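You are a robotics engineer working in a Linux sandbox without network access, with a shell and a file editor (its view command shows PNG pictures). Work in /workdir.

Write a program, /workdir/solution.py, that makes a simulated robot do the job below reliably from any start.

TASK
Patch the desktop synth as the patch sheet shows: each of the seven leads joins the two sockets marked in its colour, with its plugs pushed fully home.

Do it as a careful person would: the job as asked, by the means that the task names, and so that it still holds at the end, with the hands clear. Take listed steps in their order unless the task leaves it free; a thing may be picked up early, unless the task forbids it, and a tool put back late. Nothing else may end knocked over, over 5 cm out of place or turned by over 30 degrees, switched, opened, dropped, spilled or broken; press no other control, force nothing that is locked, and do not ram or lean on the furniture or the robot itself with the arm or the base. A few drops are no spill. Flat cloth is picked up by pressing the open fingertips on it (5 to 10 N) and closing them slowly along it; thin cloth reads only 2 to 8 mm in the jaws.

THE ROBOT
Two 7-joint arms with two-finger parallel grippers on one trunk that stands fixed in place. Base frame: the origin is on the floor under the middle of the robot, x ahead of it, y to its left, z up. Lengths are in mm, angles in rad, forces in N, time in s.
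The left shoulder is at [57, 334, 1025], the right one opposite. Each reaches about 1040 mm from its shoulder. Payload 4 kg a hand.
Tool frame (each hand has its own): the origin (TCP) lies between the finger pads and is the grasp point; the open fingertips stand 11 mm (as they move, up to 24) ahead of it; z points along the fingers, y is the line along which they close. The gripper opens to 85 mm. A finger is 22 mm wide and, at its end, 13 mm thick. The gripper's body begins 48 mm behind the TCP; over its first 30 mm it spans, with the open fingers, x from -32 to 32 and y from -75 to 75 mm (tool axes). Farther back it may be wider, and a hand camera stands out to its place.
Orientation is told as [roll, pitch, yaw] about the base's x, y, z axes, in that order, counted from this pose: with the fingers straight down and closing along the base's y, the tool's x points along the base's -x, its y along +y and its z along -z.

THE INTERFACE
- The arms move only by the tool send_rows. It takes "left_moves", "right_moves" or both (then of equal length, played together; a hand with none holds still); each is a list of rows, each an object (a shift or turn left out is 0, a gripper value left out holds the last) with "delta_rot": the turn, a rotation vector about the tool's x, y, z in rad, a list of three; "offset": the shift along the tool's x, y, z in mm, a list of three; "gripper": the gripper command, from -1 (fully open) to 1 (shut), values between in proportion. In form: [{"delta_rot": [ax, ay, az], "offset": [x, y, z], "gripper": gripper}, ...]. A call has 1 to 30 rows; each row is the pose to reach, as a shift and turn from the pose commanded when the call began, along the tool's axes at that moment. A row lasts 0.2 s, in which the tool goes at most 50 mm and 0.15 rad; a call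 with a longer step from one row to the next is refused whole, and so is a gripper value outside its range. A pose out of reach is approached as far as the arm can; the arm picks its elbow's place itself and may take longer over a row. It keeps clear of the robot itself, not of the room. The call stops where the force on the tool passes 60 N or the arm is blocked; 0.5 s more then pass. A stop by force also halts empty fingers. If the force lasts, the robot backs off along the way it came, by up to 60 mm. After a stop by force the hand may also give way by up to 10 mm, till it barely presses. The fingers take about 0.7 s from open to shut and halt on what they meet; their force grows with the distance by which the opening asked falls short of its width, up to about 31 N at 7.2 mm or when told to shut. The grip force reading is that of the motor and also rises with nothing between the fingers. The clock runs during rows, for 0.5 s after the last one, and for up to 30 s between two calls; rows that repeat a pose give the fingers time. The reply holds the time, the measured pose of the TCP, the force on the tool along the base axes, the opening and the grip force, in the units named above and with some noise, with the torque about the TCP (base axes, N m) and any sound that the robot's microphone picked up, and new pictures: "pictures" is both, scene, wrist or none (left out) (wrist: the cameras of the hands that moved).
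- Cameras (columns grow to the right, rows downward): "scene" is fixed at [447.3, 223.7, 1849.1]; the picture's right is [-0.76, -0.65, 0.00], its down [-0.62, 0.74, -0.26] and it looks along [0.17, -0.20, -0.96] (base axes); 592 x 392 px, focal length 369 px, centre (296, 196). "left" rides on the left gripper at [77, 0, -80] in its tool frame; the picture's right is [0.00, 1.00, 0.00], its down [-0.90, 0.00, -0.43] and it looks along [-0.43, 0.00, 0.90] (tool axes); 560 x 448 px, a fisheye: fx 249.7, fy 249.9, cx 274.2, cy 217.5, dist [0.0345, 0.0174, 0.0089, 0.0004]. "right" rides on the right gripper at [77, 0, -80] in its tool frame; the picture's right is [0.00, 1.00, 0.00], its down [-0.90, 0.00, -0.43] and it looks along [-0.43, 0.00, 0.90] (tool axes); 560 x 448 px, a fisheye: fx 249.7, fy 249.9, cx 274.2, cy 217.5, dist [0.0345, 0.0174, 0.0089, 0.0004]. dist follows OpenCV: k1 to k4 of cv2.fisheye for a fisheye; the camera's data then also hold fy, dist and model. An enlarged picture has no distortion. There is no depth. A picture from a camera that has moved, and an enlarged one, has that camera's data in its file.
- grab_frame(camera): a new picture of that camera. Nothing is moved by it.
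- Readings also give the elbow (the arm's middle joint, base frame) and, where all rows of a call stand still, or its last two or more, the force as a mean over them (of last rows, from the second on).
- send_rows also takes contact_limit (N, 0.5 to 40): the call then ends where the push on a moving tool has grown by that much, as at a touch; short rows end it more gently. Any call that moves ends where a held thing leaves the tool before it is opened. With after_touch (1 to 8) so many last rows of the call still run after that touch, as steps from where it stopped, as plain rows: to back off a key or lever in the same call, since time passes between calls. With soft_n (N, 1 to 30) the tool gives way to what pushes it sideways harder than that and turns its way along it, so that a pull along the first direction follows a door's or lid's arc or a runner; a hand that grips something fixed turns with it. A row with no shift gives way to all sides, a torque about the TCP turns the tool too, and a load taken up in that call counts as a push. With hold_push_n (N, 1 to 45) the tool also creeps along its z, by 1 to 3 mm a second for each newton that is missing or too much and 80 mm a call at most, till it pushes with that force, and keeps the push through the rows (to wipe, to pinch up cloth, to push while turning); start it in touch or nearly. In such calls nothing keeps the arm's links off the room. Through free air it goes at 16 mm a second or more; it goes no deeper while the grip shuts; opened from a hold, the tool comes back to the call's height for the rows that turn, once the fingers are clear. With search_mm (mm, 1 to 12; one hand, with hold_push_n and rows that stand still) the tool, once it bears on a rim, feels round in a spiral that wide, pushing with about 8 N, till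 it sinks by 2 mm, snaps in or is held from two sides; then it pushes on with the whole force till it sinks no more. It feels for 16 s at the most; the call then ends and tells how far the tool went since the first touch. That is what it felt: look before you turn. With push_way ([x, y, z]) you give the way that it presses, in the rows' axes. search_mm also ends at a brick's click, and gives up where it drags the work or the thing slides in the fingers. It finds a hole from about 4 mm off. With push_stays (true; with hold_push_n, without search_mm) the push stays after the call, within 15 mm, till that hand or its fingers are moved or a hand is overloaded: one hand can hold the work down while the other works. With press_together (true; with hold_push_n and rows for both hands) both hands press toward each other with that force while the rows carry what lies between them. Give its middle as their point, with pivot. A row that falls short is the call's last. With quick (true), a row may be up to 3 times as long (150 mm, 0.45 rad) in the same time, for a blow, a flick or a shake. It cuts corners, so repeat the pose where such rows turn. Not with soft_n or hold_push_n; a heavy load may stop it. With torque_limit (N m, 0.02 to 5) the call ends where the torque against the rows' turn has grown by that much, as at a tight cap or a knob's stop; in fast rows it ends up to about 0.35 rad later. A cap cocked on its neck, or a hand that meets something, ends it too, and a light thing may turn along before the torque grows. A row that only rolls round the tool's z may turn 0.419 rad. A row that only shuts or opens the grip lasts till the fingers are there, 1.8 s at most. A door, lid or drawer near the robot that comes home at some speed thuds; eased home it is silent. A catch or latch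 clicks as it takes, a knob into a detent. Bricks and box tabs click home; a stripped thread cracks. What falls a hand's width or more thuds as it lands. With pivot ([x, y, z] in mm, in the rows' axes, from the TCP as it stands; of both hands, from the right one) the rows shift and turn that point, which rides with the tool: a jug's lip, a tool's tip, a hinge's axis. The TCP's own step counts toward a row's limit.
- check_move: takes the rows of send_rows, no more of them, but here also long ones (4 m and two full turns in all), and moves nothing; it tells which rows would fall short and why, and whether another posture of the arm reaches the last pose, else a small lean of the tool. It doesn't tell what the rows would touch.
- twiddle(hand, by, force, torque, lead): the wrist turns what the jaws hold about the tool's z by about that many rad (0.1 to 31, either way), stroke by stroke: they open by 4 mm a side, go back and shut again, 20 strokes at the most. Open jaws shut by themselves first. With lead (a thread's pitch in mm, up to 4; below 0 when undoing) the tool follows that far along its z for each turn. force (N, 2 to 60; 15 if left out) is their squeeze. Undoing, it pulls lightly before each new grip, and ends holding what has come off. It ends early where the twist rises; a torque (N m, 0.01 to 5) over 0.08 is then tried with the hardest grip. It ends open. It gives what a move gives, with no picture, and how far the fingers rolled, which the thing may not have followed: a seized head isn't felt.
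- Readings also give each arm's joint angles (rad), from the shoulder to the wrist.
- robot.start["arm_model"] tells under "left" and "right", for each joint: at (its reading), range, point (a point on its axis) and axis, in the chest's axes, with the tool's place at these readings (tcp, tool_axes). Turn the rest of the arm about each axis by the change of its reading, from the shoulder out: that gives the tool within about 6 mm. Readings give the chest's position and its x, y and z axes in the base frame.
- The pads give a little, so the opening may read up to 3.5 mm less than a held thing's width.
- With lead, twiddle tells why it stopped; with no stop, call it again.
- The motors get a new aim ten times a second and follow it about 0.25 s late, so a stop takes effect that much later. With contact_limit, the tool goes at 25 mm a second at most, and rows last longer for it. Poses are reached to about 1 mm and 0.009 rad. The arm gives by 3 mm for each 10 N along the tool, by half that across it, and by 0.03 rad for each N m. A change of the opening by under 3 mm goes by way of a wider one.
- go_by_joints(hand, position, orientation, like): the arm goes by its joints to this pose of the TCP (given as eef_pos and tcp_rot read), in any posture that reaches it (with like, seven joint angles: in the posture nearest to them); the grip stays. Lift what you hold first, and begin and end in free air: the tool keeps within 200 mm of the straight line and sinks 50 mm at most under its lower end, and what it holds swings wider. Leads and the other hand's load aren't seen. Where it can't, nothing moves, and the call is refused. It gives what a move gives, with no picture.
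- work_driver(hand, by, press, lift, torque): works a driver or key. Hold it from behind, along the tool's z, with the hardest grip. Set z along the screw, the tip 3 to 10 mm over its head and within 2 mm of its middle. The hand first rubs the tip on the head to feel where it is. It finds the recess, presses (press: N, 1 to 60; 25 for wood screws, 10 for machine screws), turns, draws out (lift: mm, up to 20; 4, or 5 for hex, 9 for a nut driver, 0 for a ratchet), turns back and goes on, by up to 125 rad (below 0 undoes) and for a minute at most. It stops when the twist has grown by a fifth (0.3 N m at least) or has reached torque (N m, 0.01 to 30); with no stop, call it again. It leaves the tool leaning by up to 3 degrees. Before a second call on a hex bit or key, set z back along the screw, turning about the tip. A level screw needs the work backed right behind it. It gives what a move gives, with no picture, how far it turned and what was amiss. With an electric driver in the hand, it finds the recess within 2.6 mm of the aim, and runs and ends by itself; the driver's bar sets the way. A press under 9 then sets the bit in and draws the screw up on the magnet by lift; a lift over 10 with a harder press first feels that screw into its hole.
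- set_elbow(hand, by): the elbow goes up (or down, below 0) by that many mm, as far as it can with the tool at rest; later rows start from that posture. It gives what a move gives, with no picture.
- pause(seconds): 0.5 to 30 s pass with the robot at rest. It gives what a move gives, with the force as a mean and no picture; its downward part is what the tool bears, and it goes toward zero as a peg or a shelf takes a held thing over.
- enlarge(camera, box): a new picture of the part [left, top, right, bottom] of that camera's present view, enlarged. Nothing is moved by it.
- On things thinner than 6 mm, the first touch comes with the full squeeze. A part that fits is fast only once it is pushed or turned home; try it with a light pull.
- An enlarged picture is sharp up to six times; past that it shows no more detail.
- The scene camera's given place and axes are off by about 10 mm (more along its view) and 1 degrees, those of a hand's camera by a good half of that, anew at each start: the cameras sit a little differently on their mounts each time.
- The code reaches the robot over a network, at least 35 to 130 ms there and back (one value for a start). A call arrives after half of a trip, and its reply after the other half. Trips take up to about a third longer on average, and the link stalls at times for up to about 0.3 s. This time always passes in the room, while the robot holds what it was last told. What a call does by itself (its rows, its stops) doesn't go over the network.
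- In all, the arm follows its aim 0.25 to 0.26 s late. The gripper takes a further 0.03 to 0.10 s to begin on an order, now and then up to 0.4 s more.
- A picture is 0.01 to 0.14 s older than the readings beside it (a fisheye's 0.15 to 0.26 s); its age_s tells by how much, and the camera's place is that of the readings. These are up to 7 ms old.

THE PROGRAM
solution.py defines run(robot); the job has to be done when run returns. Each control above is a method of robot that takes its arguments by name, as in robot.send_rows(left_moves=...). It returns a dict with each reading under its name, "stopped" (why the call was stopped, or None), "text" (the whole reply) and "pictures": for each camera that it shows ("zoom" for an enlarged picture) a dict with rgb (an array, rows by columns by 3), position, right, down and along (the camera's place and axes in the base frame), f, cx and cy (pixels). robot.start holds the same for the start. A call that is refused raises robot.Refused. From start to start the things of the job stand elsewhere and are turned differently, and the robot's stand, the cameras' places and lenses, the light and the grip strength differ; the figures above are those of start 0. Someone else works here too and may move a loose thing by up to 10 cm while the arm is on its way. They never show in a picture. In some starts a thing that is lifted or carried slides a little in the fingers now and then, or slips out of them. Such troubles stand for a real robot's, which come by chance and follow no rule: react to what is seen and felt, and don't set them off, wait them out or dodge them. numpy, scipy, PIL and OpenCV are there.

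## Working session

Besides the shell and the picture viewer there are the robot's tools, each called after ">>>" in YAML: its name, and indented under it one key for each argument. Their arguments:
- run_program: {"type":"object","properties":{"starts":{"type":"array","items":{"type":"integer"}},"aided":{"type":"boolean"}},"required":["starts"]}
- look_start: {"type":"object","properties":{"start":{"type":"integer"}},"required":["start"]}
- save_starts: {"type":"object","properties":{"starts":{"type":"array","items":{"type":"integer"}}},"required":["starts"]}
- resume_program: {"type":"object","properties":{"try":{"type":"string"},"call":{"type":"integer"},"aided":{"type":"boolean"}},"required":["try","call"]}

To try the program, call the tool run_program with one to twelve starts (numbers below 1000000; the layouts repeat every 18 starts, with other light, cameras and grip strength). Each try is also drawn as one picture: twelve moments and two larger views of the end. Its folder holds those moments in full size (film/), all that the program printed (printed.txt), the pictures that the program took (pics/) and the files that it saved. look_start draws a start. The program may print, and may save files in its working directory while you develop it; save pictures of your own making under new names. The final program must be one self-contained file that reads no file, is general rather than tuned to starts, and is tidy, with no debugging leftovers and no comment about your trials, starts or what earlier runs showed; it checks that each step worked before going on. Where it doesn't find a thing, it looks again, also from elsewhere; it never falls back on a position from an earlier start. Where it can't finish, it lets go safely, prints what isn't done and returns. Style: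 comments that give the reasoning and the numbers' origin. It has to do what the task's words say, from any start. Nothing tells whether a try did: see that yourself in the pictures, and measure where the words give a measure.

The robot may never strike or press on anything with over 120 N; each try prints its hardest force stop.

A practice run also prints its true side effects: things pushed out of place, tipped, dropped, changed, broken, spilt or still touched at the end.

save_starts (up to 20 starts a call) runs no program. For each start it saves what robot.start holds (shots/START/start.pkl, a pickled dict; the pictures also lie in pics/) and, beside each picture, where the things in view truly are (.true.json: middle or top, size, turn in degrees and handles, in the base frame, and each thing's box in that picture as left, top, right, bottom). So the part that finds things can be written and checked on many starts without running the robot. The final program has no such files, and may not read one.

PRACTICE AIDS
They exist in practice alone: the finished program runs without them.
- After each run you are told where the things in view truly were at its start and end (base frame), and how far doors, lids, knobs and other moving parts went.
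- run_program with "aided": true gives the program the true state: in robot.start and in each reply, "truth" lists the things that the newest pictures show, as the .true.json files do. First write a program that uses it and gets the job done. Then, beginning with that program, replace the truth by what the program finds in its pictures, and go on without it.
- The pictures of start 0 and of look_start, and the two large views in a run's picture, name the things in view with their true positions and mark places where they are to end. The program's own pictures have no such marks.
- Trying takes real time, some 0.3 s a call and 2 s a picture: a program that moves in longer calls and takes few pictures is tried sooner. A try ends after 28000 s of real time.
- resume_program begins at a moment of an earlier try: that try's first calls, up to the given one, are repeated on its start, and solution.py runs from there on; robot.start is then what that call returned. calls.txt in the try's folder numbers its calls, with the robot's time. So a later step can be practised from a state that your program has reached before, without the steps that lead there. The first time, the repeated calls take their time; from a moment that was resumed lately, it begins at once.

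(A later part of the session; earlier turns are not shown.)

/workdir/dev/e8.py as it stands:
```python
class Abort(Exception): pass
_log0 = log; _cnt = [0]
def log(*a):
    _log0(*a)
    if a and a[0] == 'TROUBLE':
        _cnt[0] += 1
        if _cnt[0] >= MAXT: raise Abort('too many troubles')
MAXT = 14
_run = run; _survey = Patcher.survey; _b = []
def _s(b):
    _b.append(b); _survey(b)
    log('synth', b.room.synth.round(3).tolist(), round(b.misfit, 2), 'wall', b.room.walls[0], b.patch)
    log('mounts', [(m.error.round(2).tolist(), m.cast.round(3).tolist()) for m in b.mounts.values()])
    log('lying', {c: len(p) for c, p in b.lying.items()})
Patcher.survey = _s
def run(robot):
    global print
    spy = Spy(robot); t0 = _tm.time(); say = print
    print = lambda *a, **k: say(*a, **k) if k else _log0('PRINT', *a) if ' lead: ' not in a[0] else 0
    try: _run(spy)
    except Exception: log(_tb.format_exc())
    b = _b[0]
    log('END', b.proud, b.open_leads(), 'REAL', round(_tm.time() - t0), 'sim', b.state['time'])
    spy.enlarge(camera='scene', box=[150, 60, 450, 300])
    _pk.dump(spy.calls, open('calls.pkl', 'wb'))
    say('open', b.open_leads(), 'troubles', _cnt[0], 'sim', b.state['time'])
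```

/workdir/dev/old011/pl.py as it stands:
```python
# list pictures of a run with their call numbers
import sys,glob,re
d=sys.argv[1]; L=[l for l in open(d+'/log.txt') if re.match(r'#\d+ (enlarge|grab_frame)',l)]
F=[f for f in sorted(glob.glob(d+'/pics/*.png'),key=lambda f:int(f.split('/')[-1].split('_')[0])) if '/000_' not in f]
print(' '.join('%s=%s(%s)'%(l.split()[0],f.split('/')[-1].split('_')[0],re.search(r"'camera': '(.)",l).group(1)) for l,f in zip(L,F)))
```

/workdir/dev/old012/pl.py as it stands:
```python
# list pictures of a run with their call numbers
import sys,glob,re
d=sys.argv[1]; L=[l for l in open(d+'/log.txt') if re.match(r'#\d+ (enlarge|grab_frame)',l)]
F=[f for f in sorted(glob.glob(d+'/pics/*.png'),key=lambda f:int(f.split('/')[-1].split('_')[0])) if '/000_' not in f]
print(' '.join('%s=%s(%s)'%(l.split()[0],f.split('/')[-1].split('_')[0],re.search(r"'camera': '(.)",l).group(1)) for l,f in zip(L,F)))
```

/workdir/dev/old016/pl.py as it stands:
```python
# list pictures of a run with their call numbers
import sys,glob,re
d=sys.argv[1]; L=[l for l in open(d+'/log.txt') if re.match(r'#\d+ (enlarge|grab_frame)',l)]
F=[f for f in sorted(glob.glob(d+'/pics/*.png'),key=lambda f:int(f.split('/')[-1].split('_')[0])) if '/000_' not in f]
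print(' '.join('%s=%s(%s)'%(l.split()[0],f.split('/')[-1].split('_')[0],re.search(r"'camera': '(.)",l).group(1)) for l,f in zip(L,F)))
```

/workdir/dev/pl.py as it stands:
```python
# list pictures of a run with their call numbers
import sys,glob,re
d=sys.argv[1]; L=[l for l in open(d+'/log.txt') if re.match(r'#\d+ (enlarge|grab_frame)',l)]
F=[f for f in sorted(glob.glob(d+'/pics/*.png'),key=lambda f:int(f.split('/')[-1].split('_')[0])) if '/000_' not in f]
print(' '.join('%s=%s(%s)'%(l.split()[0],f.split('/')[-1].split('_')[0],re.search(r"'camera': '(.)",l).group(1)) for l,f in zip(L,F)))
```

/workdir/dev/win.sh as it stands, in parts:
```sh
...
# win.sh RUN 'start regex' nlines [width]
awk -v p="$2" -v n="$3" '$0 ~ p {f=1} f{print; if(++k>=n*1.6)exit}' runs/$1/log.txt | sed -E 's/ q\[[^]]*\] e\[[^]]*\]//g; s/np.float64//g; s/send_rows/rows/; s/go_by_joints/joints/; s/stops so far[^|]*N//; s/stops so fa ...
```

```bash
cd /workdir; awk '/^INSPECT/{f=1} f' runs/019_start181/log.txt | sed -E 's/np.float64//g; s/([0-9][0-9])\.[0-9]/\1/g; s/(0\.[0-9][0-9])[0-9]/\1/g; s/\), \(\[.*\)\] T/)..] T/' | grep -E "hanging|stereo|moved|TROUBLE|STRETCH" | head -44 | cut -c1-130; python dev/pl.py runs/019_start181 | tr '\n' ' ' | tail -c 900
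```

```text
  hanging left [([548, -44, 951], [0.32, -0.37, -0.86], 0.76, 0.72)] T[555, -42, 945]/34 T[586, -85, 1138]/64
  hanging left [([546, -40, 957], [0.50, -0.11, -0.85], 0.82, 0.6)..] T[555, -42, 945]/34 T[586, -85, 1138]/64
  hanging left [([536, -10, 976], [0.19, -0.54, -0.81], 0.97, 0.68)..] T[555, -42, 945]/34 T[586, -85, 1138]/64
  hanging left [([537, -10, 976], [0.18, -0.54, -0.82], 0.9, 0.62)..] T[555, -42, 945]/34 T[586, -85, 1138]/64
  stereo 25
TROUBLE yellow two pictures of the dangling yellow plug disagree t 1939
  hanging left [([549, -42, 946], [0.22, -0.51, -0.82], 0.63, 0.56)] T[555, -42, 945]/34 T[586, -85, 1138]/64
  hanging left [([546, -43, 954], [0.44, -0.16, -0.87], 0.71, 0.36)..] T[555, -42, 945]/34 T[586, -85, 1138]/64
  hanging left [([549, -42, 946], [0.22, -0.51, -0.82], 0.63, 0.69)] T[555, -42, 945]/34 T[586, -85, 1138]/64
  hanging left [([546, -35, 957], [0.49, -0.32, -0.80], 0.73, 0.57)..] T[555, -42, 945]/34 T[586, -85, 1138]/64
  hanging left [([551, -28, 971], [0.15, -0.55, -0.82], 0.77, 0.53)..] T[555, -42, 945]/34 T[586, -85, 1138]/64
  hanging left [([550, -30, 960], [0.18, -0.53, -0.82], 0.77, 0.91)..] T[555, -42, 945]/34 T[586, -85, 1138]/64
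  hanging left [([549, -23, 975], [0.14, -0.56, -0.81], 0.77, 0.51)..] T[555, -42, 945]/34 T[586, -85, 1138]/64
  stereo 0.3
  hanging left [([553, -37, 960], [0.19, -0.52, -0.83], 1.0, 0.84)..] T[555, -42, 945]/34 T[586, -85, 1138]/64
  hanging left [([552, -38, 960], [0.18, -0.52, -0.83], 1.0, 0.89)..] T[555, -42, 945]/34 T[586, -85, 1138]/64
  moved [5.6, -0.9, -0.1] bow 12
  hanging right [([601, -10, 988], [-0.05, -0.15, -0.98], 0.81, 0.33)..] T[583, 79, 1105]/20 T[598, 33, 915]/42
  hanging right [([610, 70, 899], [-0.12, -0.11, -0.98], 0.68, 0.4)..] T[583, 79, 1105]/20 T[598, 28, 915]/40
  hanging right [([604, -30, 1012], [0.04, 0.07, -0.99], 0.85, 0.23)..] T[583, 79, 1105]/20 T[601, 27, 915]/40
  hanging right [([589, 62, 1131], [-0.13, -0.00, -0.99], 0.74, 0.39)..] T[583, 79, 1105]/20 T[601, 29, 915]/40
  hanging right [([604, -18, 1001], [0.05, -0.02, -0.99], 0.84, 0.3)..] T[583, 79, 1105]/20 T[601, 29, 915]/40
  hanging right [([606, 3.5, 951], [-0.25, -0.03, -0.96], 0.77, 0.46)..] T[583, 79, 1105]/20 T[601, 29, 915]/40
  hanging right [([609, 26, 934], [-0.39, -0.02, -0.91], 0.84, 0.35)..] T[583, 79, 1105]/20 T[601, 29, 915]/40
  hanging right [([609, 26, 932], [-0.38, 0.12, -0.91], 0.86, 0.32)..] T[583, 79, 1105]/20 T[601, 29, 915]/40
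  hanging right [([606, 21, 926], [-0.19, 0.61, -0.76], 0.86, 0.79)..] T[583, 79, 1105]/20 T[601, 29, 915]/40
  hanging right [([610, 27, 931], [-0.42, 0.13, -0.89], 0.86, 0.49)..] T[583, 79, 1105]/20 T[601, 29, 915]/40
  hanging right [([606, 20, 926], [-0.19, 0.61, -0.76], 0.85, 0.85)..] T[583, 79, 1105]/20 T[601, 29, 915]/40
TROUBLE yellow the dangling yellow plug does not keep still t 2023
  hanging right [([604, -21, 981], [-0.10, -0.04, -0.99], 0.69, 0.42)..] T[583, 79, 1105]/20 T[601, 29, 915]/40
  hanging right [([604, -28, 1014], [0.05, 0.03, -0.99], 0.85, 0.37)..] T[583, 79, 1105]/20 T[601, 29, 915]/40
  hanging right [([589, 62, 1131], [-0.12, 0.00, -0.99], 0.81, 0.38)..] T[583, 79, 1105]/20 T[601, 29, 915]/40
  hanging right [([676, 132, 1079], [-0.12, 0.01, -0.99], 0.55, 0.41)] T[583, 79, 1105]/20 T[601, 28, 915]/40
  hanging right [([602, 75, 1124], [-0.12, 0.02, -0.99], 0.55, 0.34)] T[583, 79, 1105]/20 T[601, 28, 915]/40
  stereo inf
TROUBLE yellow two pictures of the dangling yellow plug disagree t 2049
  hanging right [([605, -32, 1017], [0.05, 0.05, -0.99], 0.85, 0.35)..] T[583, 79, 1105]/20 T[601, 28, 915]/40
  hanging right [([589, 63, 1130], [-0.12, -0.02, -0.99], 0.75, 0.48)..] T[583, 79, 1105]/20 T[601, 28, 915]/40
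  hanging right [([589, 63, 1130], [-0.12, -0.02, -0.99], 0.75, 0.42)..] T[583, 79, 1105]/20 T[601, 28, 915]/40
  hanging right [([664, 62, 1029], [-0.05, -0.81, -0.57], 0.43, 0.38)..] T[583, 79, 1105]/20 T[601, 28, 915]/40
  hanging right [([730, 114, 953], [-0.08, -0.56, -0.82], 0.43, 0.28)..] T[583, 79, 1105]/20 T[601, 28, 915]/40
  stereo inf
TROUBLE yellow two pictures of the dangling yellow plug disagree t 2072
  hanging right [([607, 7.4, 947], [-0.27, -0.01, -0.96], 0.77, 0.48)..] T[583, 79, 1105]/20 T[601, 28, 915]/40
(r) #1068=1134(r) #1071=1138(r) #1073=1140(r) #1075=1142(r) #1078=1145(r) #1080=1147(r) #1082=1149(r) #1084=1151(r) #1086=1153(r) #1088=1155(r) #1092=1159(r) #1095=1162(r) #1097=1164(r) #1100=1167(r) #1102=1169(r) #1109=1176(r) #1111=1178(r) #1113=1180(r) #1115=1182(r) #1117=1184(r) #1124=1191(r) #1126=1193(r) #1128=1195(r) #1130=1197(r) #1132=1199(r) #1134=1201(r) #1138=1206(r) #1140=1208(r) #1142=1210(r) #1144=1212(r) #1146=1214(r) #1148=1216(r) #1152=1220(r) #1154=1222(r) #1156=1224(r) #1158=1226(r) #1160=1228(r) #1162=1230(r) #1169=1237(r) #1172=1240(r) #1175=1243(r) #1178=1246(r) #1180=1248(r) #1182=1250(r) #1184=1252(r) #1191=1259(r) #1193=1261(r) #1195=1263(r) #1197=1265(r) #1204=1272(r) #1207=1275(r) #1209=1277(r) #1211=1280(r) #1214=1283(r) #1216=1285(r) #1218=1287(r) #1220=1289(r) #1223=1292(r) #1230=1299(l) #1233=1302(l) #1235=1304(l) #1238=1307(l) #1240=1309(l) #1243=1312(s) 
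```

```bash
cd /workdir; wc -l dev/p*.py dev/dbg.py dev/e8.py dev/e12.py; cat dev/p1_base.py dev/p2_arm.py
```

```text
    68 dev/p1_base.py
   140 dev/p2_arm.py
   160 dev/p3_view.py
   236 dev/p4_plug.py
    61 dev/p4b_sheet.py
   261 dev/p5_move.py
   203 dev/p6_survey.py
   398 dev/p7_hand.py
   325 dev/p7_job.py
   325 dev/p7_old.py
   409 dev/p8_job.py
    17 dev/p9_run.py
     5 dev/pl.py
    35 dev/dbg.py
    26 dev/e8.py
    41 dev/e12.py
  2710 total
import itertools

import cv2
import numpy as np
from scipy import ndimage
from scipy.optimize import least_squares
from scipy.spatial.transform import Rotation

HANDS = ("left", "right")
OTHER = {"left": "right", "right": "left"}
SIDE = {"left": 1.0, "right": -1.0}
UP = np.array([0.0, 0.0, 1.0])
TOOL_ZERO = np.diag([-1.0, 1.0, -1.0])     # tool axes at roll = pitch = yaw = 0

# Sizes of the things, in mm, measured in close-up pictures.
PITCH, ROW_GAP = 40.0, 46.0                # grid of the sockets
PANEL_HEIGHT = 55.0                        # socket rings above the desk
SYNTH_BOX = (-55.0, 112.0, 182.0, 0.0)     # front, back, half width and top, from the grid's middle
SHEET_BOX = (118.0, 400.0, 260.0, 280.0)   # the space behind the synth in which the sheet stands
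DESK_GUESS = 740.0                         # desk height; only a seed, the panel is measured


class Trouble(Exception):
    """A step did not work; the message says what was seen or felt."""


# --------------------------------------------------------------------------- geometry

def unit(v):
    v = np.asarray(v, float)
    return v / (np.linalg.norm(v, axis=-1, keepdims=True) + 1e-12)


def turn(rotvec):
    return Rotation.from_rotvec(np.asarray(rotvec, float)).as_matrix()


def rotvec(R):
    return Rotation.from_matrix(R).as_rotvec()


def level(angle):
    """Horizontal unit vector with this heading."""
    return np.array([np.cos(angle), np.sin(angle), 0.0])


def tool_axes(lean, heading, roll=0.0):
    """Fingers leaning from straight down toward `heading` (degrees), camera on the near side."""
    lean, heading, roll = np.radians([lean, heading, roll])
    return turn(heading * UP) @ turn([0, -lean, 0]) @ TOOL_ZERO @ turn(roll * UP)


def swing(a, b):
    """Smallest rotation that takes direction a to direction b."""
    axis = np.cross(a, b)
    return turn(unit(axis) * np.arctan2(np.linalg.norm(axis), np.dot(a, b)))


def corners(centre, *half):
    return np.asarray(centre, float) + np.array(list(itertools.product((-1, 1), repeat=3))) * half


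def socket_grid(pose, scale=1.0):
    """The 16 sockets for a synth pose (x, y, z, yaw): 1 to 8 (back row), then A to H."""
    local = [[(0.5 - row) * ROW_GAP, (3.5 - col) * PITCH, 0.0] for row in (0, 1) for col in range(8)]
    return scale * np.array(local) @ turn(pose[3] * UP).T + pose[:3]


# --------------------------------------------------------------------------- arm model

# Balls (x, y, z, radius; tool frame) that cover the hand behind the fingertips:
# knuckles, gripper body, cameras and wrist.
HAND_BALLS = np.array([
    [0, 30, -20, 18], [0, -30, -20, 18], [0, 46, -55, 22], [0, -46, -55, 22],
    [0, 0, -78, 38], [0, 0, -118, 44], [0, 0, -160, 46], [0, 0, -205, 46], [0, 0, -255, 48],
    [77, 0, -88, 24], [56, 26, -150, 24], [56, -26, -150, 24]], float)
ARM_RADII = np.array([62.0, 50, 48, 48, 50, 66, 52, 52, 52])     # wrist ... elbow ... upper arm
RADII = np.r_[HAND_BALLS[:, 3], ARM_RADII]


def about(axis, angles):
    """Rotation matrices about a coordinate axis."""
    i, j = (axis + 1) % 3, (axis + 2) % 3
    R = np.tile(np.eye(3), (len(angles), 1, 1))
    R[:, i, i] = R[:, j, j] = np.cos(angles)
    R[:, j, i], R[:, i, j] = np.sin(angles), -np.sin(angles)
    return R


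def zyz(R):
    return (np.arctan2(R[..., 1, 2], R[..., 0, 2]), np.arccos(np.clip(R[..., 2, 2], -1, 1)),
            np.arctan2(R[..., 2, 1], -R[..., 2, 0]))


class Arm:
    """The arm as a ball-hinge-ball chain. That is within 20 mm of the real one, which is
    enough to choose a posture and to keep the links off the room."""

    def __init__(self, model, chest):
        points, axes = np.array(model["point"]), unit(model["axis"])
        R, upright = np.eye(3), []
        for axis, reading in zip(axes, model["at"]):     # undo the readings: the arm stands upright
            upright.append(R @ axis)
            R = R @ turn(-reading * axis)
        self.signs = np.sign([a[2 - i % 2] for i, a in enumerate(upright)])
        self.mount = Rotation.from_matrix(R @ np.array(model["tool_axes"]).T).as_matrix()
        self.limits = np.array(model["range"])
        self.shoulder = points[1] + chest
        self.upper = np.linalg.norm(points[3] - points[1])
        self.fore = np.linalg.norm(points[5] - points[3])
        self.hand = np.linalg.norm(model["tcp"] - points[5])

    def forward(self, q):
        """Elbow, wrist, TCP and tool axes for rows of joint angles."""
        t = (np.atleast_2d(q) * self.signs).T
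        R = about(2, t[0]) @ about(1, t[1]) @ about(2, t[2])
        elbow = self.shoulder + self.upper * R[..., 2]
        R = R @ about(1, t[3])
        wrist = elbow + self.fore * R[..., 2]
        R = R @ about(2, t[4]) @ about(1, t[5]) @ about(2, t[6])
        return elbow, wrist, wrist + self.hand * R[..., 2], R @ self.mount

    def balls(self, q):
        elbow, wrist, p, R = self.forward(q)
        links = [wrist + (elbow - wrist) * k for k in np.linspace(0, 1, 6)]
        links += [elbow + (self.shoulder - elbow) * k for k in (0.2, 0.4, 0.6)]
        hand = p[:, None] + HAND_BALLS[:, :3] @ R.transpose(0, 2, 1)
        return np.concatenate([hand, np.stack(links, 1)], 1)

    def postures(self, p, R):
        """Joint angles that reach a pose, one row for each swivel of the raised elbow."""
        reach = p - self.hand * R[:, 2] - self.shoulder
        d = np.linalg.norm(reach)
        if not 300 < d < self.upper + self.fore - 6:
            return np.zeros((0, 7))
        n = reach / d
        ahead = (d * d + self.upper ** 2 - self.fore ** 2) / (2 * d)
        high = unit(UP - n * n[2])
        swivel = np.radians(np.arange(-80, 81, 5.0))[:, None]
        out = np.cos(swivel) * high + np.sin(swivel) * np.cross(n, high)
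        upper = unit(ahead * n + np.sqrt(self.upper ** 2 - ahead ** 2) * out)
        fore = unit(reach - self.upper * upper)
        hinge = unit(np.cross(upper, fore))
        first = np.stack([np.cross(hinge, upper), hinge, upper], -1)
        bend = np.arccos(np.clip(np.sum(upper * fore, 1), -1, 1))
        rest = (first @ about(1, bend)).transpose(0, 2, 1) @ R @ self.mount.T
        q = np.column_stack([*zyz(first), bend, *zyz(rest)]) * self.signs
        flipped = q * [1, 1, 1, 1, 1, -1, 1] - np.pi * np.sign(q) * [0, 0, 0, 0, 1, 0, 1]
        q = np.concatenate([q, flipped])                 # the wrist can be bent either way
        return q[self.slack(q).min(1) > 0.1]

    def track(self, q, p, R):
        """The postures on a straight move to a pose, for rows of starting postures. The robot
        spends the least joint motion on such a move, so its elbow drifts."""
        _, _, p0, R0 = self.forward(q)
        shift, spin = p - p0, rotvec(R @ R0.transpose(0, 2, 1))
        count = int(3 + np.linalg.norm(shift[0]) / 15 + np.linalg.norm(spin[0]) / 0.1)
        nudges, path = np.vstack([np.zeros(7), 1e-4 * np.eye(7)]), []
        for k in np.arange(1, count + 1) / count:
            _, _, ps, Rs = self.forward((q[:, None] + nudges).reshape(-1, 7))
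            E = np.repeat(turn(k * spin) @ R0, 8, 0) @ Rs.transpose(0, 2, 1)
            miss = np.hstack([(np.repeat(p0 + k * shift, 8, 0) - ps) / 1000,
                              (E - E.transpose(0, 2, 1))[:, [2, 0, 1], [1, 2, 0]] / 2]).reshape(-1, 8, 6)
            J = (miss[:, :1] - miss[:, 1:]) / 1e-4
            q = q + (J @ np.linalg.solve(J.transpose(0, 2, 1) @ J + 1e-5 * np.eye(6), miss[:, 0, :, None]))[..., 0]
            path.append(q)

    def slack(self, q):
        return np.minimum(q - self.limits[:, 0], self.limits[:, 1] - q)

    def strain(self, q):
        """Grows near joint ends, near stretched or lined-up joints, with a twisted upper arm
        and with the wrist bent backward."""
        slack = self.slack(q)
        return (np.sum(2 * np.maximum(0, 0.5 - slack) ** 2 + 30 * np.maximum(0, 0.1 - slack), 1)
                + 4 * np.maximum(0, 0.55 - abs(q[:, 5])) ** 2 + 6 * np.maximum(0, 0.45 - abs(q[:, 1])) ** 2
                + 0.08 * q[:, 2] ** 2 + 0.03 * q[:, 4] ** 2 + 1.5 * (q[:, 5] < 0))


class Room:
    """What the arms have to keep clear of. The first values are cautious stand-ins that
    the survey replaces."""

    def __init__(self):
        self.desk = DESK_GUESS
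        self.front = 480.0                 # x of the desk's near edge
        self.walls = [-440.0, 900.0]       # y of the desk's right and left end
        self.synth = None                  # x, y, z, yaw of the socket grid

    def to_synth(self, P):
        return (P - self.synth[:3]) @ turn(self.synth[3] * UP)

    def box_distance(self, P, box):
        front, back, half, top = box
        x, y, z = np.moveaxis(self.to_synth(P), -1, 0)
        gaps = np.stack([np.maximum(front - x, x - back), abs(y) - half, z - top])
        return np.linalg.norm(np.maximum(gaps, 0), axis=0) + np.minimum(gaps.max(0), 0)

    def distance(self, P):
        x, y, z = np.moveaxis(P, -1, 0)
        gaps = [np.hypot(np.maximum(self.front - x, 0), np.maximum(z - self.desk, 0)),
                y - self.walls[0], self.walls[1] - y]
        if self.synth is not None:
            gaps += [self.box_distance(P, SYNTH_BOX), self.box_distance(P, SHEET_BOX)]
        return np.min(gaps, axis=0)
```

```bash
cd /workdir; cat dev/p7_hand.py
```

```text
# --------------------------------------------------------------------------- taking leads

# The closed pads reach from 14 mm behind the TCP to 23.5 mm ahead of it and are 22 mm wide.
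PAD_CORNER = np.array([11.0, 0.0, 23.5])
PAD_AT = np.array([0.0, 0.0, 15.0])        # where an upright plug's axis crosses the pads
PAD_ON = -28.0                             # that place on the plug: the fingertips end 15 mm above the socket
PICK_HEIGHT = 25.0                         # TCP over the desk: the fingertips stay 1.5 mm clear of it
BARREL_WIDTHS = (12.0, 15.3)               # readings with nothing but a barrel in the jaws
HANG_HEIGHT = 170.0                        # shoulder of a dangling plug over the desk: the fingers that
#                                            take it stay above the loops of the leads that are plugged in
HANG_HEADING = {"left": -75.0, "right": 75.0}     # a hand that dangles a lead points its tail across the desk
CARRY_HEIGHT = 110.0                       # shoulder over the sockets: the pin passes over the other plugs
LANE = -103.0                              # the free strip in front of the synth, from the grid's middle
# Looks for a dangling plug, as (mm above its usual place, the TCP's place from there: back, aside and up,
# mm searched around it). A cable that is twisted into a loop hangs shorter.
LOOKOUTS = ((0, 55, 125, 175, 55), (90, 55, 125, 175, 65), (0, 85, 115, 190, 75),
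            (140, 70, 135, 150, 65), (0, 70, 105, 120, 90), (70, 85, 115, 190, 75))


class Handler(Survey):
    """Plugs lie with their pins toward the robot, and no grasp on the desk holds them so that they can
    be stood upright over the synth. So one hand lifts a lead, the other takes the plug that dangles,
    and the first lets go and takes its own plug anew as it dangles."""

    def __init__(self, robot):
        super().__init__(robot)
        self.held = {}                     # hand: its plug in the tool frame; score 0 marks a doubtful hold
        self.tried = []                    # places where a grasp on the desk has been tried

    # ---- what the hands hold

    def has_barrel(self, h):
        return BARREL_WIDTHS[0] < self.opening(h) < BARREL_WIDTHS[1]

    def close_on(self, h, plug):
        self.grip(h, 0)
        if not self.has_barrel(h):
            raise Trouble(f"the {h} jaws closed to {self.opening(h)} mm, not on a barrel")
        p, R = self.poses[h]
        local = plug.moved(R.T, -R.T @ p)
        self.held[h] = Plug(local.at * [1, 0, 1], local.way * [1, 0, 1], 1.0)     # the pads centre it

    def let_go(self, h, opening):
        self.grip(h, opening)
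        self.held.pop(h, None)

    def check_holds(self, colour):
        """The opening tells whether a plug has slid on to its thin end or out of the jaws."""
        for h in list(self.held):
            if not 1.0 < self.opening(h) < 25:
                log('LOST', h)
                self.lying[colour] = [Plug(np.r_[self.poses[h][0][:2], self.room.desk], UP)]
                del self.held[h]
            elif not self.has_barrel(h):
                self.held[h].score = 0.0

    def pitch(self, h):
        """Degrees between the fingers and the held plug; 90 or -90 as picked from the desk."""
        return np.degrees(np.arctan2(*self.held[h].way[[0, 2]]))

    def well_held(self, h):
        """At a usable angle, with 10 mm of barrel between the pads and the fingertips behind the collar."""
        if h not in self.held or not self.held[h].score:
            return False
        plug = self.held[h]
        gripped = np.all(abs(plug.point(np.arange(BARREL, COLLAR))) < PAD_CORNER + [0, 5, 0], 1).sum()
        return 24 < self.pitch(h) < 54 and gripped >= 10 and (PAD_CORNER - plug.at) @ plug.way < COLLAR

    def plug_in_hand(self, h):
        p, R = self.poses[h]
        return self.held[h].moved(R, p)

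    def holding(self, h, at, heading, tilt=0.0):
        """The pose that puts the held plug's shoulder at `at`, upright or with its tail tilted ahead."""
        R = tool_axes(self.pitch(h) - tilt, heading)
        return at - R @ self.held[h].at, R

    def in_lane(self, y, height):
        x0, y0, _, yaw = self.room.synth
        return np.array([x0 + LANE - np.clip(y - y0, -190, 190) * np.tan(yaw), y, self.room.desk + height])

    def back_off(self, h, distance):
        p, R = self.poses[h]
        self.shift(h, p - distance * R[:, 2], speed=70)

    # ---- picking a lead up

    def landing(self, view, plug):
        """(cost, opening, TCP) of the way to set the fingers, 22 by 13 mm at their ends, down beside a plug
        so that the least of other plugs and cables lies under or between them."""
        aside, taken = np.cross(UP, plug.way), sum(colour_map(view, colour) for colour in COLOURS)
        s, t = np.meshgrid(np.arange(-12, 12.5), np.arange(-32, 32.5))
        options = []
        for along in (0, 5, -5, 10):
            there = view.sample(taken, plug.point(MIDDLE + along + s) + t[..., None] * aside - 2 * UP)
            for left, right in itertools.product((18, 14, 11), repeat=2):      # from the axis to each pad
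                swept = (abs(t) > 9) & (t < left + 14.5) & (t > -right - 14.5)
                cost = there[swept].sum() / 40 + abs(along) / 100 + ((18 - left) ** 2 + (18 - right) ** 2) / 400
                spot = plug.point(MIDDLE + along) + (left - right) / 2 * aside
                options.append((cost, left + right, np.r_[spot[:2], self.room.desk + PICK_HEIGHT]))
        return min(options, key=lambda option: option[0])

    def pick_axes(self, plug, roll):
        return tool_axes(0, np.degrees(np.arctan2(-plug.way[1], -plug.way[0])), roll)

    def best_grasp(self, view, plugs):
        options = []
        for plug, h, roll in itertools.product(plugs, HANDS, (0, 180)):
            (crowding, _, p), R = self.landing(view, plug), self.pick_axes(plug, roll)
            cost, q = self.posture(h, p + 120 * UP, R, other=(), stay=0.01)
            if cost < UNFIT:
                low = self.arms[h].track(q[None], p, R)[-1]
                twist = 1 + plug.way @ level(np.radians(HANG_HEADING[h]))      # the turn that is still to come
                parts = (cost, self.burden(h, low, (), hand_gap=-12)[0], crowding,
                         3 * (1 - plug.score), roll / 400, 0.3 * twist ** 2,
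                         max(0, -SIDE[h] * (p[1] - self.room.synth[1])) / 150,
                         3 * sum(np.linalg.norm(p - place) < 15 for place in self.tried))
                log('   grasp', P3(p), h, roll, P3(parts, 2))
                options.append((sum(parts), len(options), h, plug, p, roll, q))
        if not options or min(options)[0] >= UNFIT:
            raise Trouble("no plug of the lead can be grasped where it lies")
        return min(options)[2:]

    def see_lying(self, colour):
        """A fresh look at a lead on the desk; if it is not where it was last seen, the desk is searched."""
        y0 = self.room.synth[1]
        spots = [("right", 600, y0 - 100), ("left", 600, y0 + 130), ("left", 670, y0 + 380),
                 ("right", 670, max(y0 - 350, self.room.walls[0] + 190)), ("left", 700, y0 + 620)]
        last = self.lying[colour][0].at[1] if self.lying.get(colour) else y0
        spots.sort(key=lambda spot: abs(spot[2] - last))
        for spot in [None] + spots:
            if spot:
                self.lying[colour] = []
                self.scan(*spot, [colour])
            if self.lying.get(colour):
                middle = np.mean([plug.point(-30) for plug in self.lying[colour]], axis=0)
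                h = "left" if middle[1] > y0 - 20 else "right"
                self.rest(OTHER[h])
                self.open_wide(h)
                aim = np.maximum(middle, [-np.inf, self.room.walls[0] + 130, -np.inf])     # room for the wrist
                if self.view_from(h, aim, 300, (5, 15), (20, 35, 50), above=0.25):
                    view = self.look(h, corners(middle, 115, 115, 0))
                    self.lying[colour] = self.plugs_on_desk(view, colour)
                    if self.lying[colour]:
                        return view
        raise Trouble(f"the {colour} lead was not found")

    def pick(self, colour):
        """Take one plug from the desk, from straight above, and lift it."""
        view = self.see_lying(colour)
        h, chosen, p, roll, q = self.best_grasp(view, self.lying[colour])
        self.tried.append(p)
        self.rest(OTHER[h])
        self.grip(h, 40)
        self.jump(h, p + 120 * UP, self.pick_axes(chosen, roll), q)
        view = self.look(h, corners(chosen.point(-25), 65, 65, 0))
        near = [plug for plug in self.plugs_on_desk(view, colour) if abs(plug.way @ chosen.way) > 0.9
                and np.linalg.norm(plug.point(MIDDLE) - chosen.point(MIDDLE)) < 20]
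        if not near:
            raise Trouble(f"the {colour} plug is no longer where it was")
        plug = near[0].pointed(near[0].way * np.sign(near[0].way @ chosen.way))
        (_, opening, p), R = self.landing(view, plug), self.pick_axes(plug, roll)
        log('  landing', opening, P3(p - plug.point(MIDDLE)), round(float(_), 2))
        self.grip(h, opening)
        self.place(h, p + 22 * UP, R)
        self.shift(h, p, R, contact_limit=8)
        try:
            if self.poses[h][0][2] > p[2] + 5:
                self.nudge(h, [-3 * UP])   # the opening fingers then draw aside what they stand on
                raise Trouble(f"the {h} fingers met something beside the {colour} plug")
            self.close_on(h, plug)
        except Trouble:
            self.grip(h, 48)
            self.thread({h: (p + 120 * UP, R)})
            raise
        self.thread({h: (p + 120 * UP, R)})

    # ---- from hand to hand

    def lean_pose(self, h, p, lean, heading):
        """A pose with the held plug's tail toward the heading, whichever way round it was picked."""
        return p, tool_axes(lean, heading, 180 * (self.pitch(h) < 0))

    # The cable leaves the held plug's tail and droops. How far out and how far down
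    # the free plug then hangs was measured in pictures.

    def lift_pose(self, h, y):
        """A pose, with the wrist clear of the wall, in which the lead hangs just free of the desk at y."""
        heading = HANG_HEADING[h]
        return self.lean_pose(h, self.in_lane(y, 350) - 78 * level(np.radians(heading)), 10, heading)

    def hang_pose(self, h):
        """The pose from which the free plug dangles over the lane, in front of the robot's middle."""
        heading = HANG_HEADING[h]
        spot = self.in_lane(0, HANG_HEIGHT) - 89 * level(np.radians(heading))
        if abs(self.pitch(h)) > 65:
            return self.lean_pose(h, spot + 250 * UP, 30, heading)
        return self.holding(h, spot + 195 * UP, heading, tilt=25)

    def over_synth(self, h):
        x, y, _ = self.room.to_synth(self.plug_in_hand(h).at)
        return x > SYNTH_BOX[0] - 10 and abs(y) < SYNTH_BOX[2] + 10

    def swing_to(self, h, p, R):
        """Straight, if the elbow allows it: that keeps a hanging lead the calmest."""
        if self.swivel_for(h, (p, R)) < 12:
            self.travel({h: (p, R)}, speed=100)
        else:
            self.jump(h, p, R)

    def bring_to_lane(self, h):
        """Raise the lead till it hangs free before it is carried along the desk."""
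        here, R = self.poses[h]
        stop = np.clip(here[1] - SIDE[h] * 40, self.room.walls[0] + 240, 520)
        if self.over_synth(h):
            self.thread({h: (np.r_[here[:2] - 70 * R[:2, 2], self.room.desk + 340], R)})
            self.thread({h: self.hang_pose(h)})
            return
        if SIDE[h] * stop > 40 and here[2] < self.room.desk + 180:
            self.swing_to(h, *self.lift_pose(h, stop))
        self.swing_to(h, *self.hang_pose(h))

    def see_hanging(self, h, colour, guess, margin, plane=None):
        """The dangling plug and the line of sight to it. One picture hardly tells the lean toward the
        camera, so the `plane` in which a picture from the side showed the plug is used too."""
        view = self.look(h, guess.box(margin))
        origin = guess.point(MIDDLE)
        normal = unit((origin - view.at) * [1, 1, 0])
        ways = [turn(angle * normal) @ -UP for angle in np.radians([-24, -12, 0, 12, 24])]
        found = find_plugs(view, colour, origin, normal, ways, depths=np.linspace(-1, 1, 7) * 1.3 * margin,
                           allowed=lambda places: np.linalg.norm(places - origin, axis=1) < 2.2 * margin + 20)[:3]
        if plane is not None:              # where the colour is drowned by the background, the edges still show
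            found.append(Plug(guess.at, guess.way, 0.55))
        fits = []
        for plug in found:
            fit = fit_plug(view, plug, lambda at, way: way[:2] / 0.1)
            if plane is not None:
                way = np.cross(plane, across(view.at, fit.at, fit.way)[0])
                fit = fit_plug(view, fit.pointed(way * -np.sign(way[2])),
                               lambda at, way: np.r_[way[:2] / 0.1, way @ plane / 0.008])
            fits.append(fit)
        log('  hanging', h, [(P3(f.point(PAD_ON)), P3(f.way), round(float(p.score), 2), round(float(f.score), 2)) for p, f in zip(found, fits)], truth(self, colour))
        fits = [fit for plug, fit in zip(found, fits)
                if plug.score + fit.score > 1.15 and np.linalg.norm(fit.point(MIDDLE) - origin) < 1.5 * margin + 25]
        if not fits:
            return None, None
        matches = pattern_scores(view, colour, np.array([fit.point(MIDDLE) for fit in fits]),
                                 np.array([fit.way for fit in fits]))
        fit = fits[np.argmax([fit.score for fit in fits] + 0.5 * matches)]
        return fit, unit(fit.point(PAD_ON) - view.at)

    def watch_hanging(self, h, colour, lean, attempt):
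        """Watch from above and from the outer side, with the wood behind the plug, till it hangs still."""
        higher, back, aside, above, margin = LOOKOUTS[attempt % len(LOOKOUTS)]
        guess = Plug(self.in_lane(0, HANG_HEIGHT + higher), -UP)
        heading = self.heading(h, guess.at, 22)
        self.jump(h, guess.point(PAD_ON) + turn(np.radians(heading) * UP) @ [-back, SIDE[h] * aside, above],
                  tool_axes(lean, heading))
        last = None
        for pause in (1.0, 0.7, 1.2, 1.7, 2.2, 2.7):
            self.wait(pause)
            plug, sight = self.see_hanging(h, colour, last or guess, 30 if last else margin)
            if not plug and not last:
                return None, None
            if plug and last:
                plane = unit(np.cross(sight, plug.way))
                if abs((plug.point([TIP, RELIEF]) - last.point([TIP, RELIEF])) @ plane).max() < 1.5:
                    return plug, plane
            last = plug
        raise Trouble(f"the dangling {colour} plug does not keep still")

    def see_settled(self, h, colour, plug, plane, tolerance):
        """The dangling plug, once it is where it was expected or has come to rest elsewhere."""
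        last = plug
        for pause in (0, 1.3, 1.7, 2.1):
            if pause:
                self.wait(pause)
            seen, sight = self.see_hanging(h, colour, last, 25, plane)
            if seen:                       # its distance is too rough a measure to tell whether it swings
                if (np.linalg.norm(seen.point(PAD_ON) - plug.point(PAD_ON)) < tolerance
                        or pause and np.linalg.norm(np.cross(seen.point(PAD_ON) - last.point(PAD_ON), sight)) < 1.7):
                    return seen, sight
                last = seen
            elif pause and last is plug:
                return None, None
        raise Trouble(f"the dangling {colour} plug does not keep still")

    def take(self, h, colour, lean, heading, plug, plane):
        """Grasp the dangling plug with leaning fingers, the camera below them. They come in along
        their own line, so that they do not brush the cable."""
        ahead = level(np.radians(heading))
        self.travel({h: (plug.point(PAD_ON) - 90 * ahead + 95 * UP, tool_axes(lean, heading))}, opening=56)
        seen, sight = self.see_settled(h, colour, plug, plane, 7)
        # This picture and the one from the side give the distance better than the plug's size in it does.
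        farther = (plug.point(PAD_ON) - seen.point(PAD_ON)) @ plane / (sight @ plane) if seen else np.inf
        log('  stereo', round(farther, 1))
        if abs(farther) > 12:
            raise Trouble(f"two pictures of the dangling {colour} plug disagree")
        plug, more = seen.moved(np.eye(3), farther * sight), 0
        # The cable keeps some of its bend. Where that bows toward the hand, the pin points ahead,
        # and the hand has to lean farther or its body would push the cable away.
        bow = np.degrees(np.arcsin(np.clip(plug.way @ ahead, -0.2, 0.2)))
        slant = np.arcsin(plug.way @ np.cross(UP, ahead))      # the pads set it straight from up to 0.15 rad
        roll = turn((slant - np.clip(slant, -0.15, 0.15)) * ahead)
        for _ in range(3):
            R = roll @ tool_axes(min(lean + more + max(0.4 * bow, 0), 48) + bow, heading)
            self.travel({h: (plug.point(PAD_ON) - R @ PAD_AT, R)}, speed=70)
            # From between the fingers the plug looks about 2 mm farther off than it is.
            expected = plug.moved(np.eye(3), 2 * ahead)
            seen, _ = self.see_settled(h, colour, expected, plane, 3.5)
            moved = seen.point(PAD_ON) - expected.point(PAD_ON) if seen else np.zeros(3)
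            log('  moved', P3(moved @ turn(np.radians(heading) * UP)), 'bow', round(bow))
            if abs(moved[2]) > max(4.5, abs(moved @ ahead)):   # it has slid in the other hand
                plug = plug.moved(np.eye(3), moved[2] * UP)
            elif abs(moved @ ahead) < 7:
                return self.close_on(h, plug.moved(np.eye(3), moved * (np.linalg.norm(moved) > 3.5)))
            else:
                more += 5
                self.back_off(h, 30)
        raise Trouble(f"the dangling {colour} plug moves away from the {h} hand")

    def take_dangling(self, colour, leans, attempt):
        (holder,) = self.held
        h = OTHER[holder]
        if np.linalg.norm(self.poses[holder][0] - self.hang_pose(holder)[0]) > 30:
            self.rest(h)
            self.bring_to_lane(holder)
        self.open_wide(h)
        for k in range(len(LOOKOUTS)):
            plug, plane = self.watch_hanging(h, colour, leans[h], attempt + k)
            if plug:
                break
        else:
            self.check_holds(colour)
            self.put_down(colour)
            raise Trouble(f"no {colour} plug was seen dangling")
        try:
            self.take(h, colour, leans[h], self.heading(h, self.in_lane(0, 0), (22, 38, 8)[attempt % 3]), plug, plane)
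        except Trouble:
            self.grip(h, 56)
            self.back_off(h, 70)
            raise
        self.straighten(h)

    def straighten(self, h):
        """A plug that hung high is drawn down to its usual place: that undoes a loop in its cable."""
        way = self.in_lane(0, HANG_HEIGHT + 10) - self.plug_in_hand(h).at
        goal = self.poses[h][0] + way
        for limit in (6, 10, 14):          # a weak grip slides from 20 N on
            if way[2] > -35 or not self.shift(h, goal, contact_limit=limit)["stopped"]:
                break
            log('STRETCH', limit, P3(self.poses[h][0] - goal))
            self.shift(h, self.poses[h][0] - 15 * unit(way))

    def carry(self, y):
        """Both hands, each with a plug, side by side over the lane."""
        goals = {h: self.holding(h, self.in_lane(y + SIDE[h] * 62, PANEL_HEIGHT + CARRY_HEIGHT + 30),
                                 self.heading(h, self.in_lane(y, 0), 22)) for h in HANDS}
        (self.thread if any(map(self.over_synth, HANDS)) else self.travel)(goals)

    def release_to_dangle(self, h):
        """Bring the plug to where it will hang from the other hand, so that it swings little, and open."""
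        if any(map(self.over_synth, HANDS)):
            self.carry(np.mean([self.poses[k][0][1] for k in HANDS]))
        heading = self.heading(h, self.in_lane(0, 0), 25)
        p, R = self.lean_pose(h, self.in_lane(0, HANG_HEIGHT + 45) - 15 * level(np.radians(heading)), 35, heading)
        self.travel({h: (p - 18 * R[:, 2], R), OTHER[h]: self.hang_pose(OTHER[h])}, speed=90)
        self.let_go(h, 85)
        self.back_off(h, 60)

    def bring_aside(self, h, colour):
        """Carry a lead to over the desk beside the synth, or in front of it if one plug is in."""
        self.rest(OTHER[h])
        if colour in self.seated.values():
            here, R = self.poses[h]
            self.thread({h: (self.in_lane(here[1], here[2] - self.room.desk), R)})
        else:
            self.bring_to_lane(h)
            p, R = self.lift_pose(h, max(self.room.synth[1] + SIDE[h] * 290, self.room.walls[0] + 240))
            self.swing_to(h, p, R)
            self.travel({h: (np.array([p[0] + 90, p[1], self.room.desk + 100]), R)}, speed=80)

    def put_down(self, colour):
        """Lay down the lead that is in the hands; if they cannot carry it aside, where they are."""
        try:
            if len(self.held) == 2:
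                self.release_to_dangle(max(HANDS, key=lambda h: abs(self.pitch(h))))
            for h in self.held:
                self.bring_aside(h, colour)
        except Trouble as trouble:
            print(f"The {colour} lead is put down where it is: {trouble}")
        for h in list(self.held):
            low = np.r_[self.poses[h][0][:2], self.room.desk + PICK_HEIGHT + 3]
            self.shift(h, low, contact_limit=4)
            self.lying[colour] = [Plug(low, UP)]
            self.let_go(h, 40)
            self.shift(h, self.poses[h][0] - 120 * self.poses[h][1][:, 2], contact_limit=6)
```

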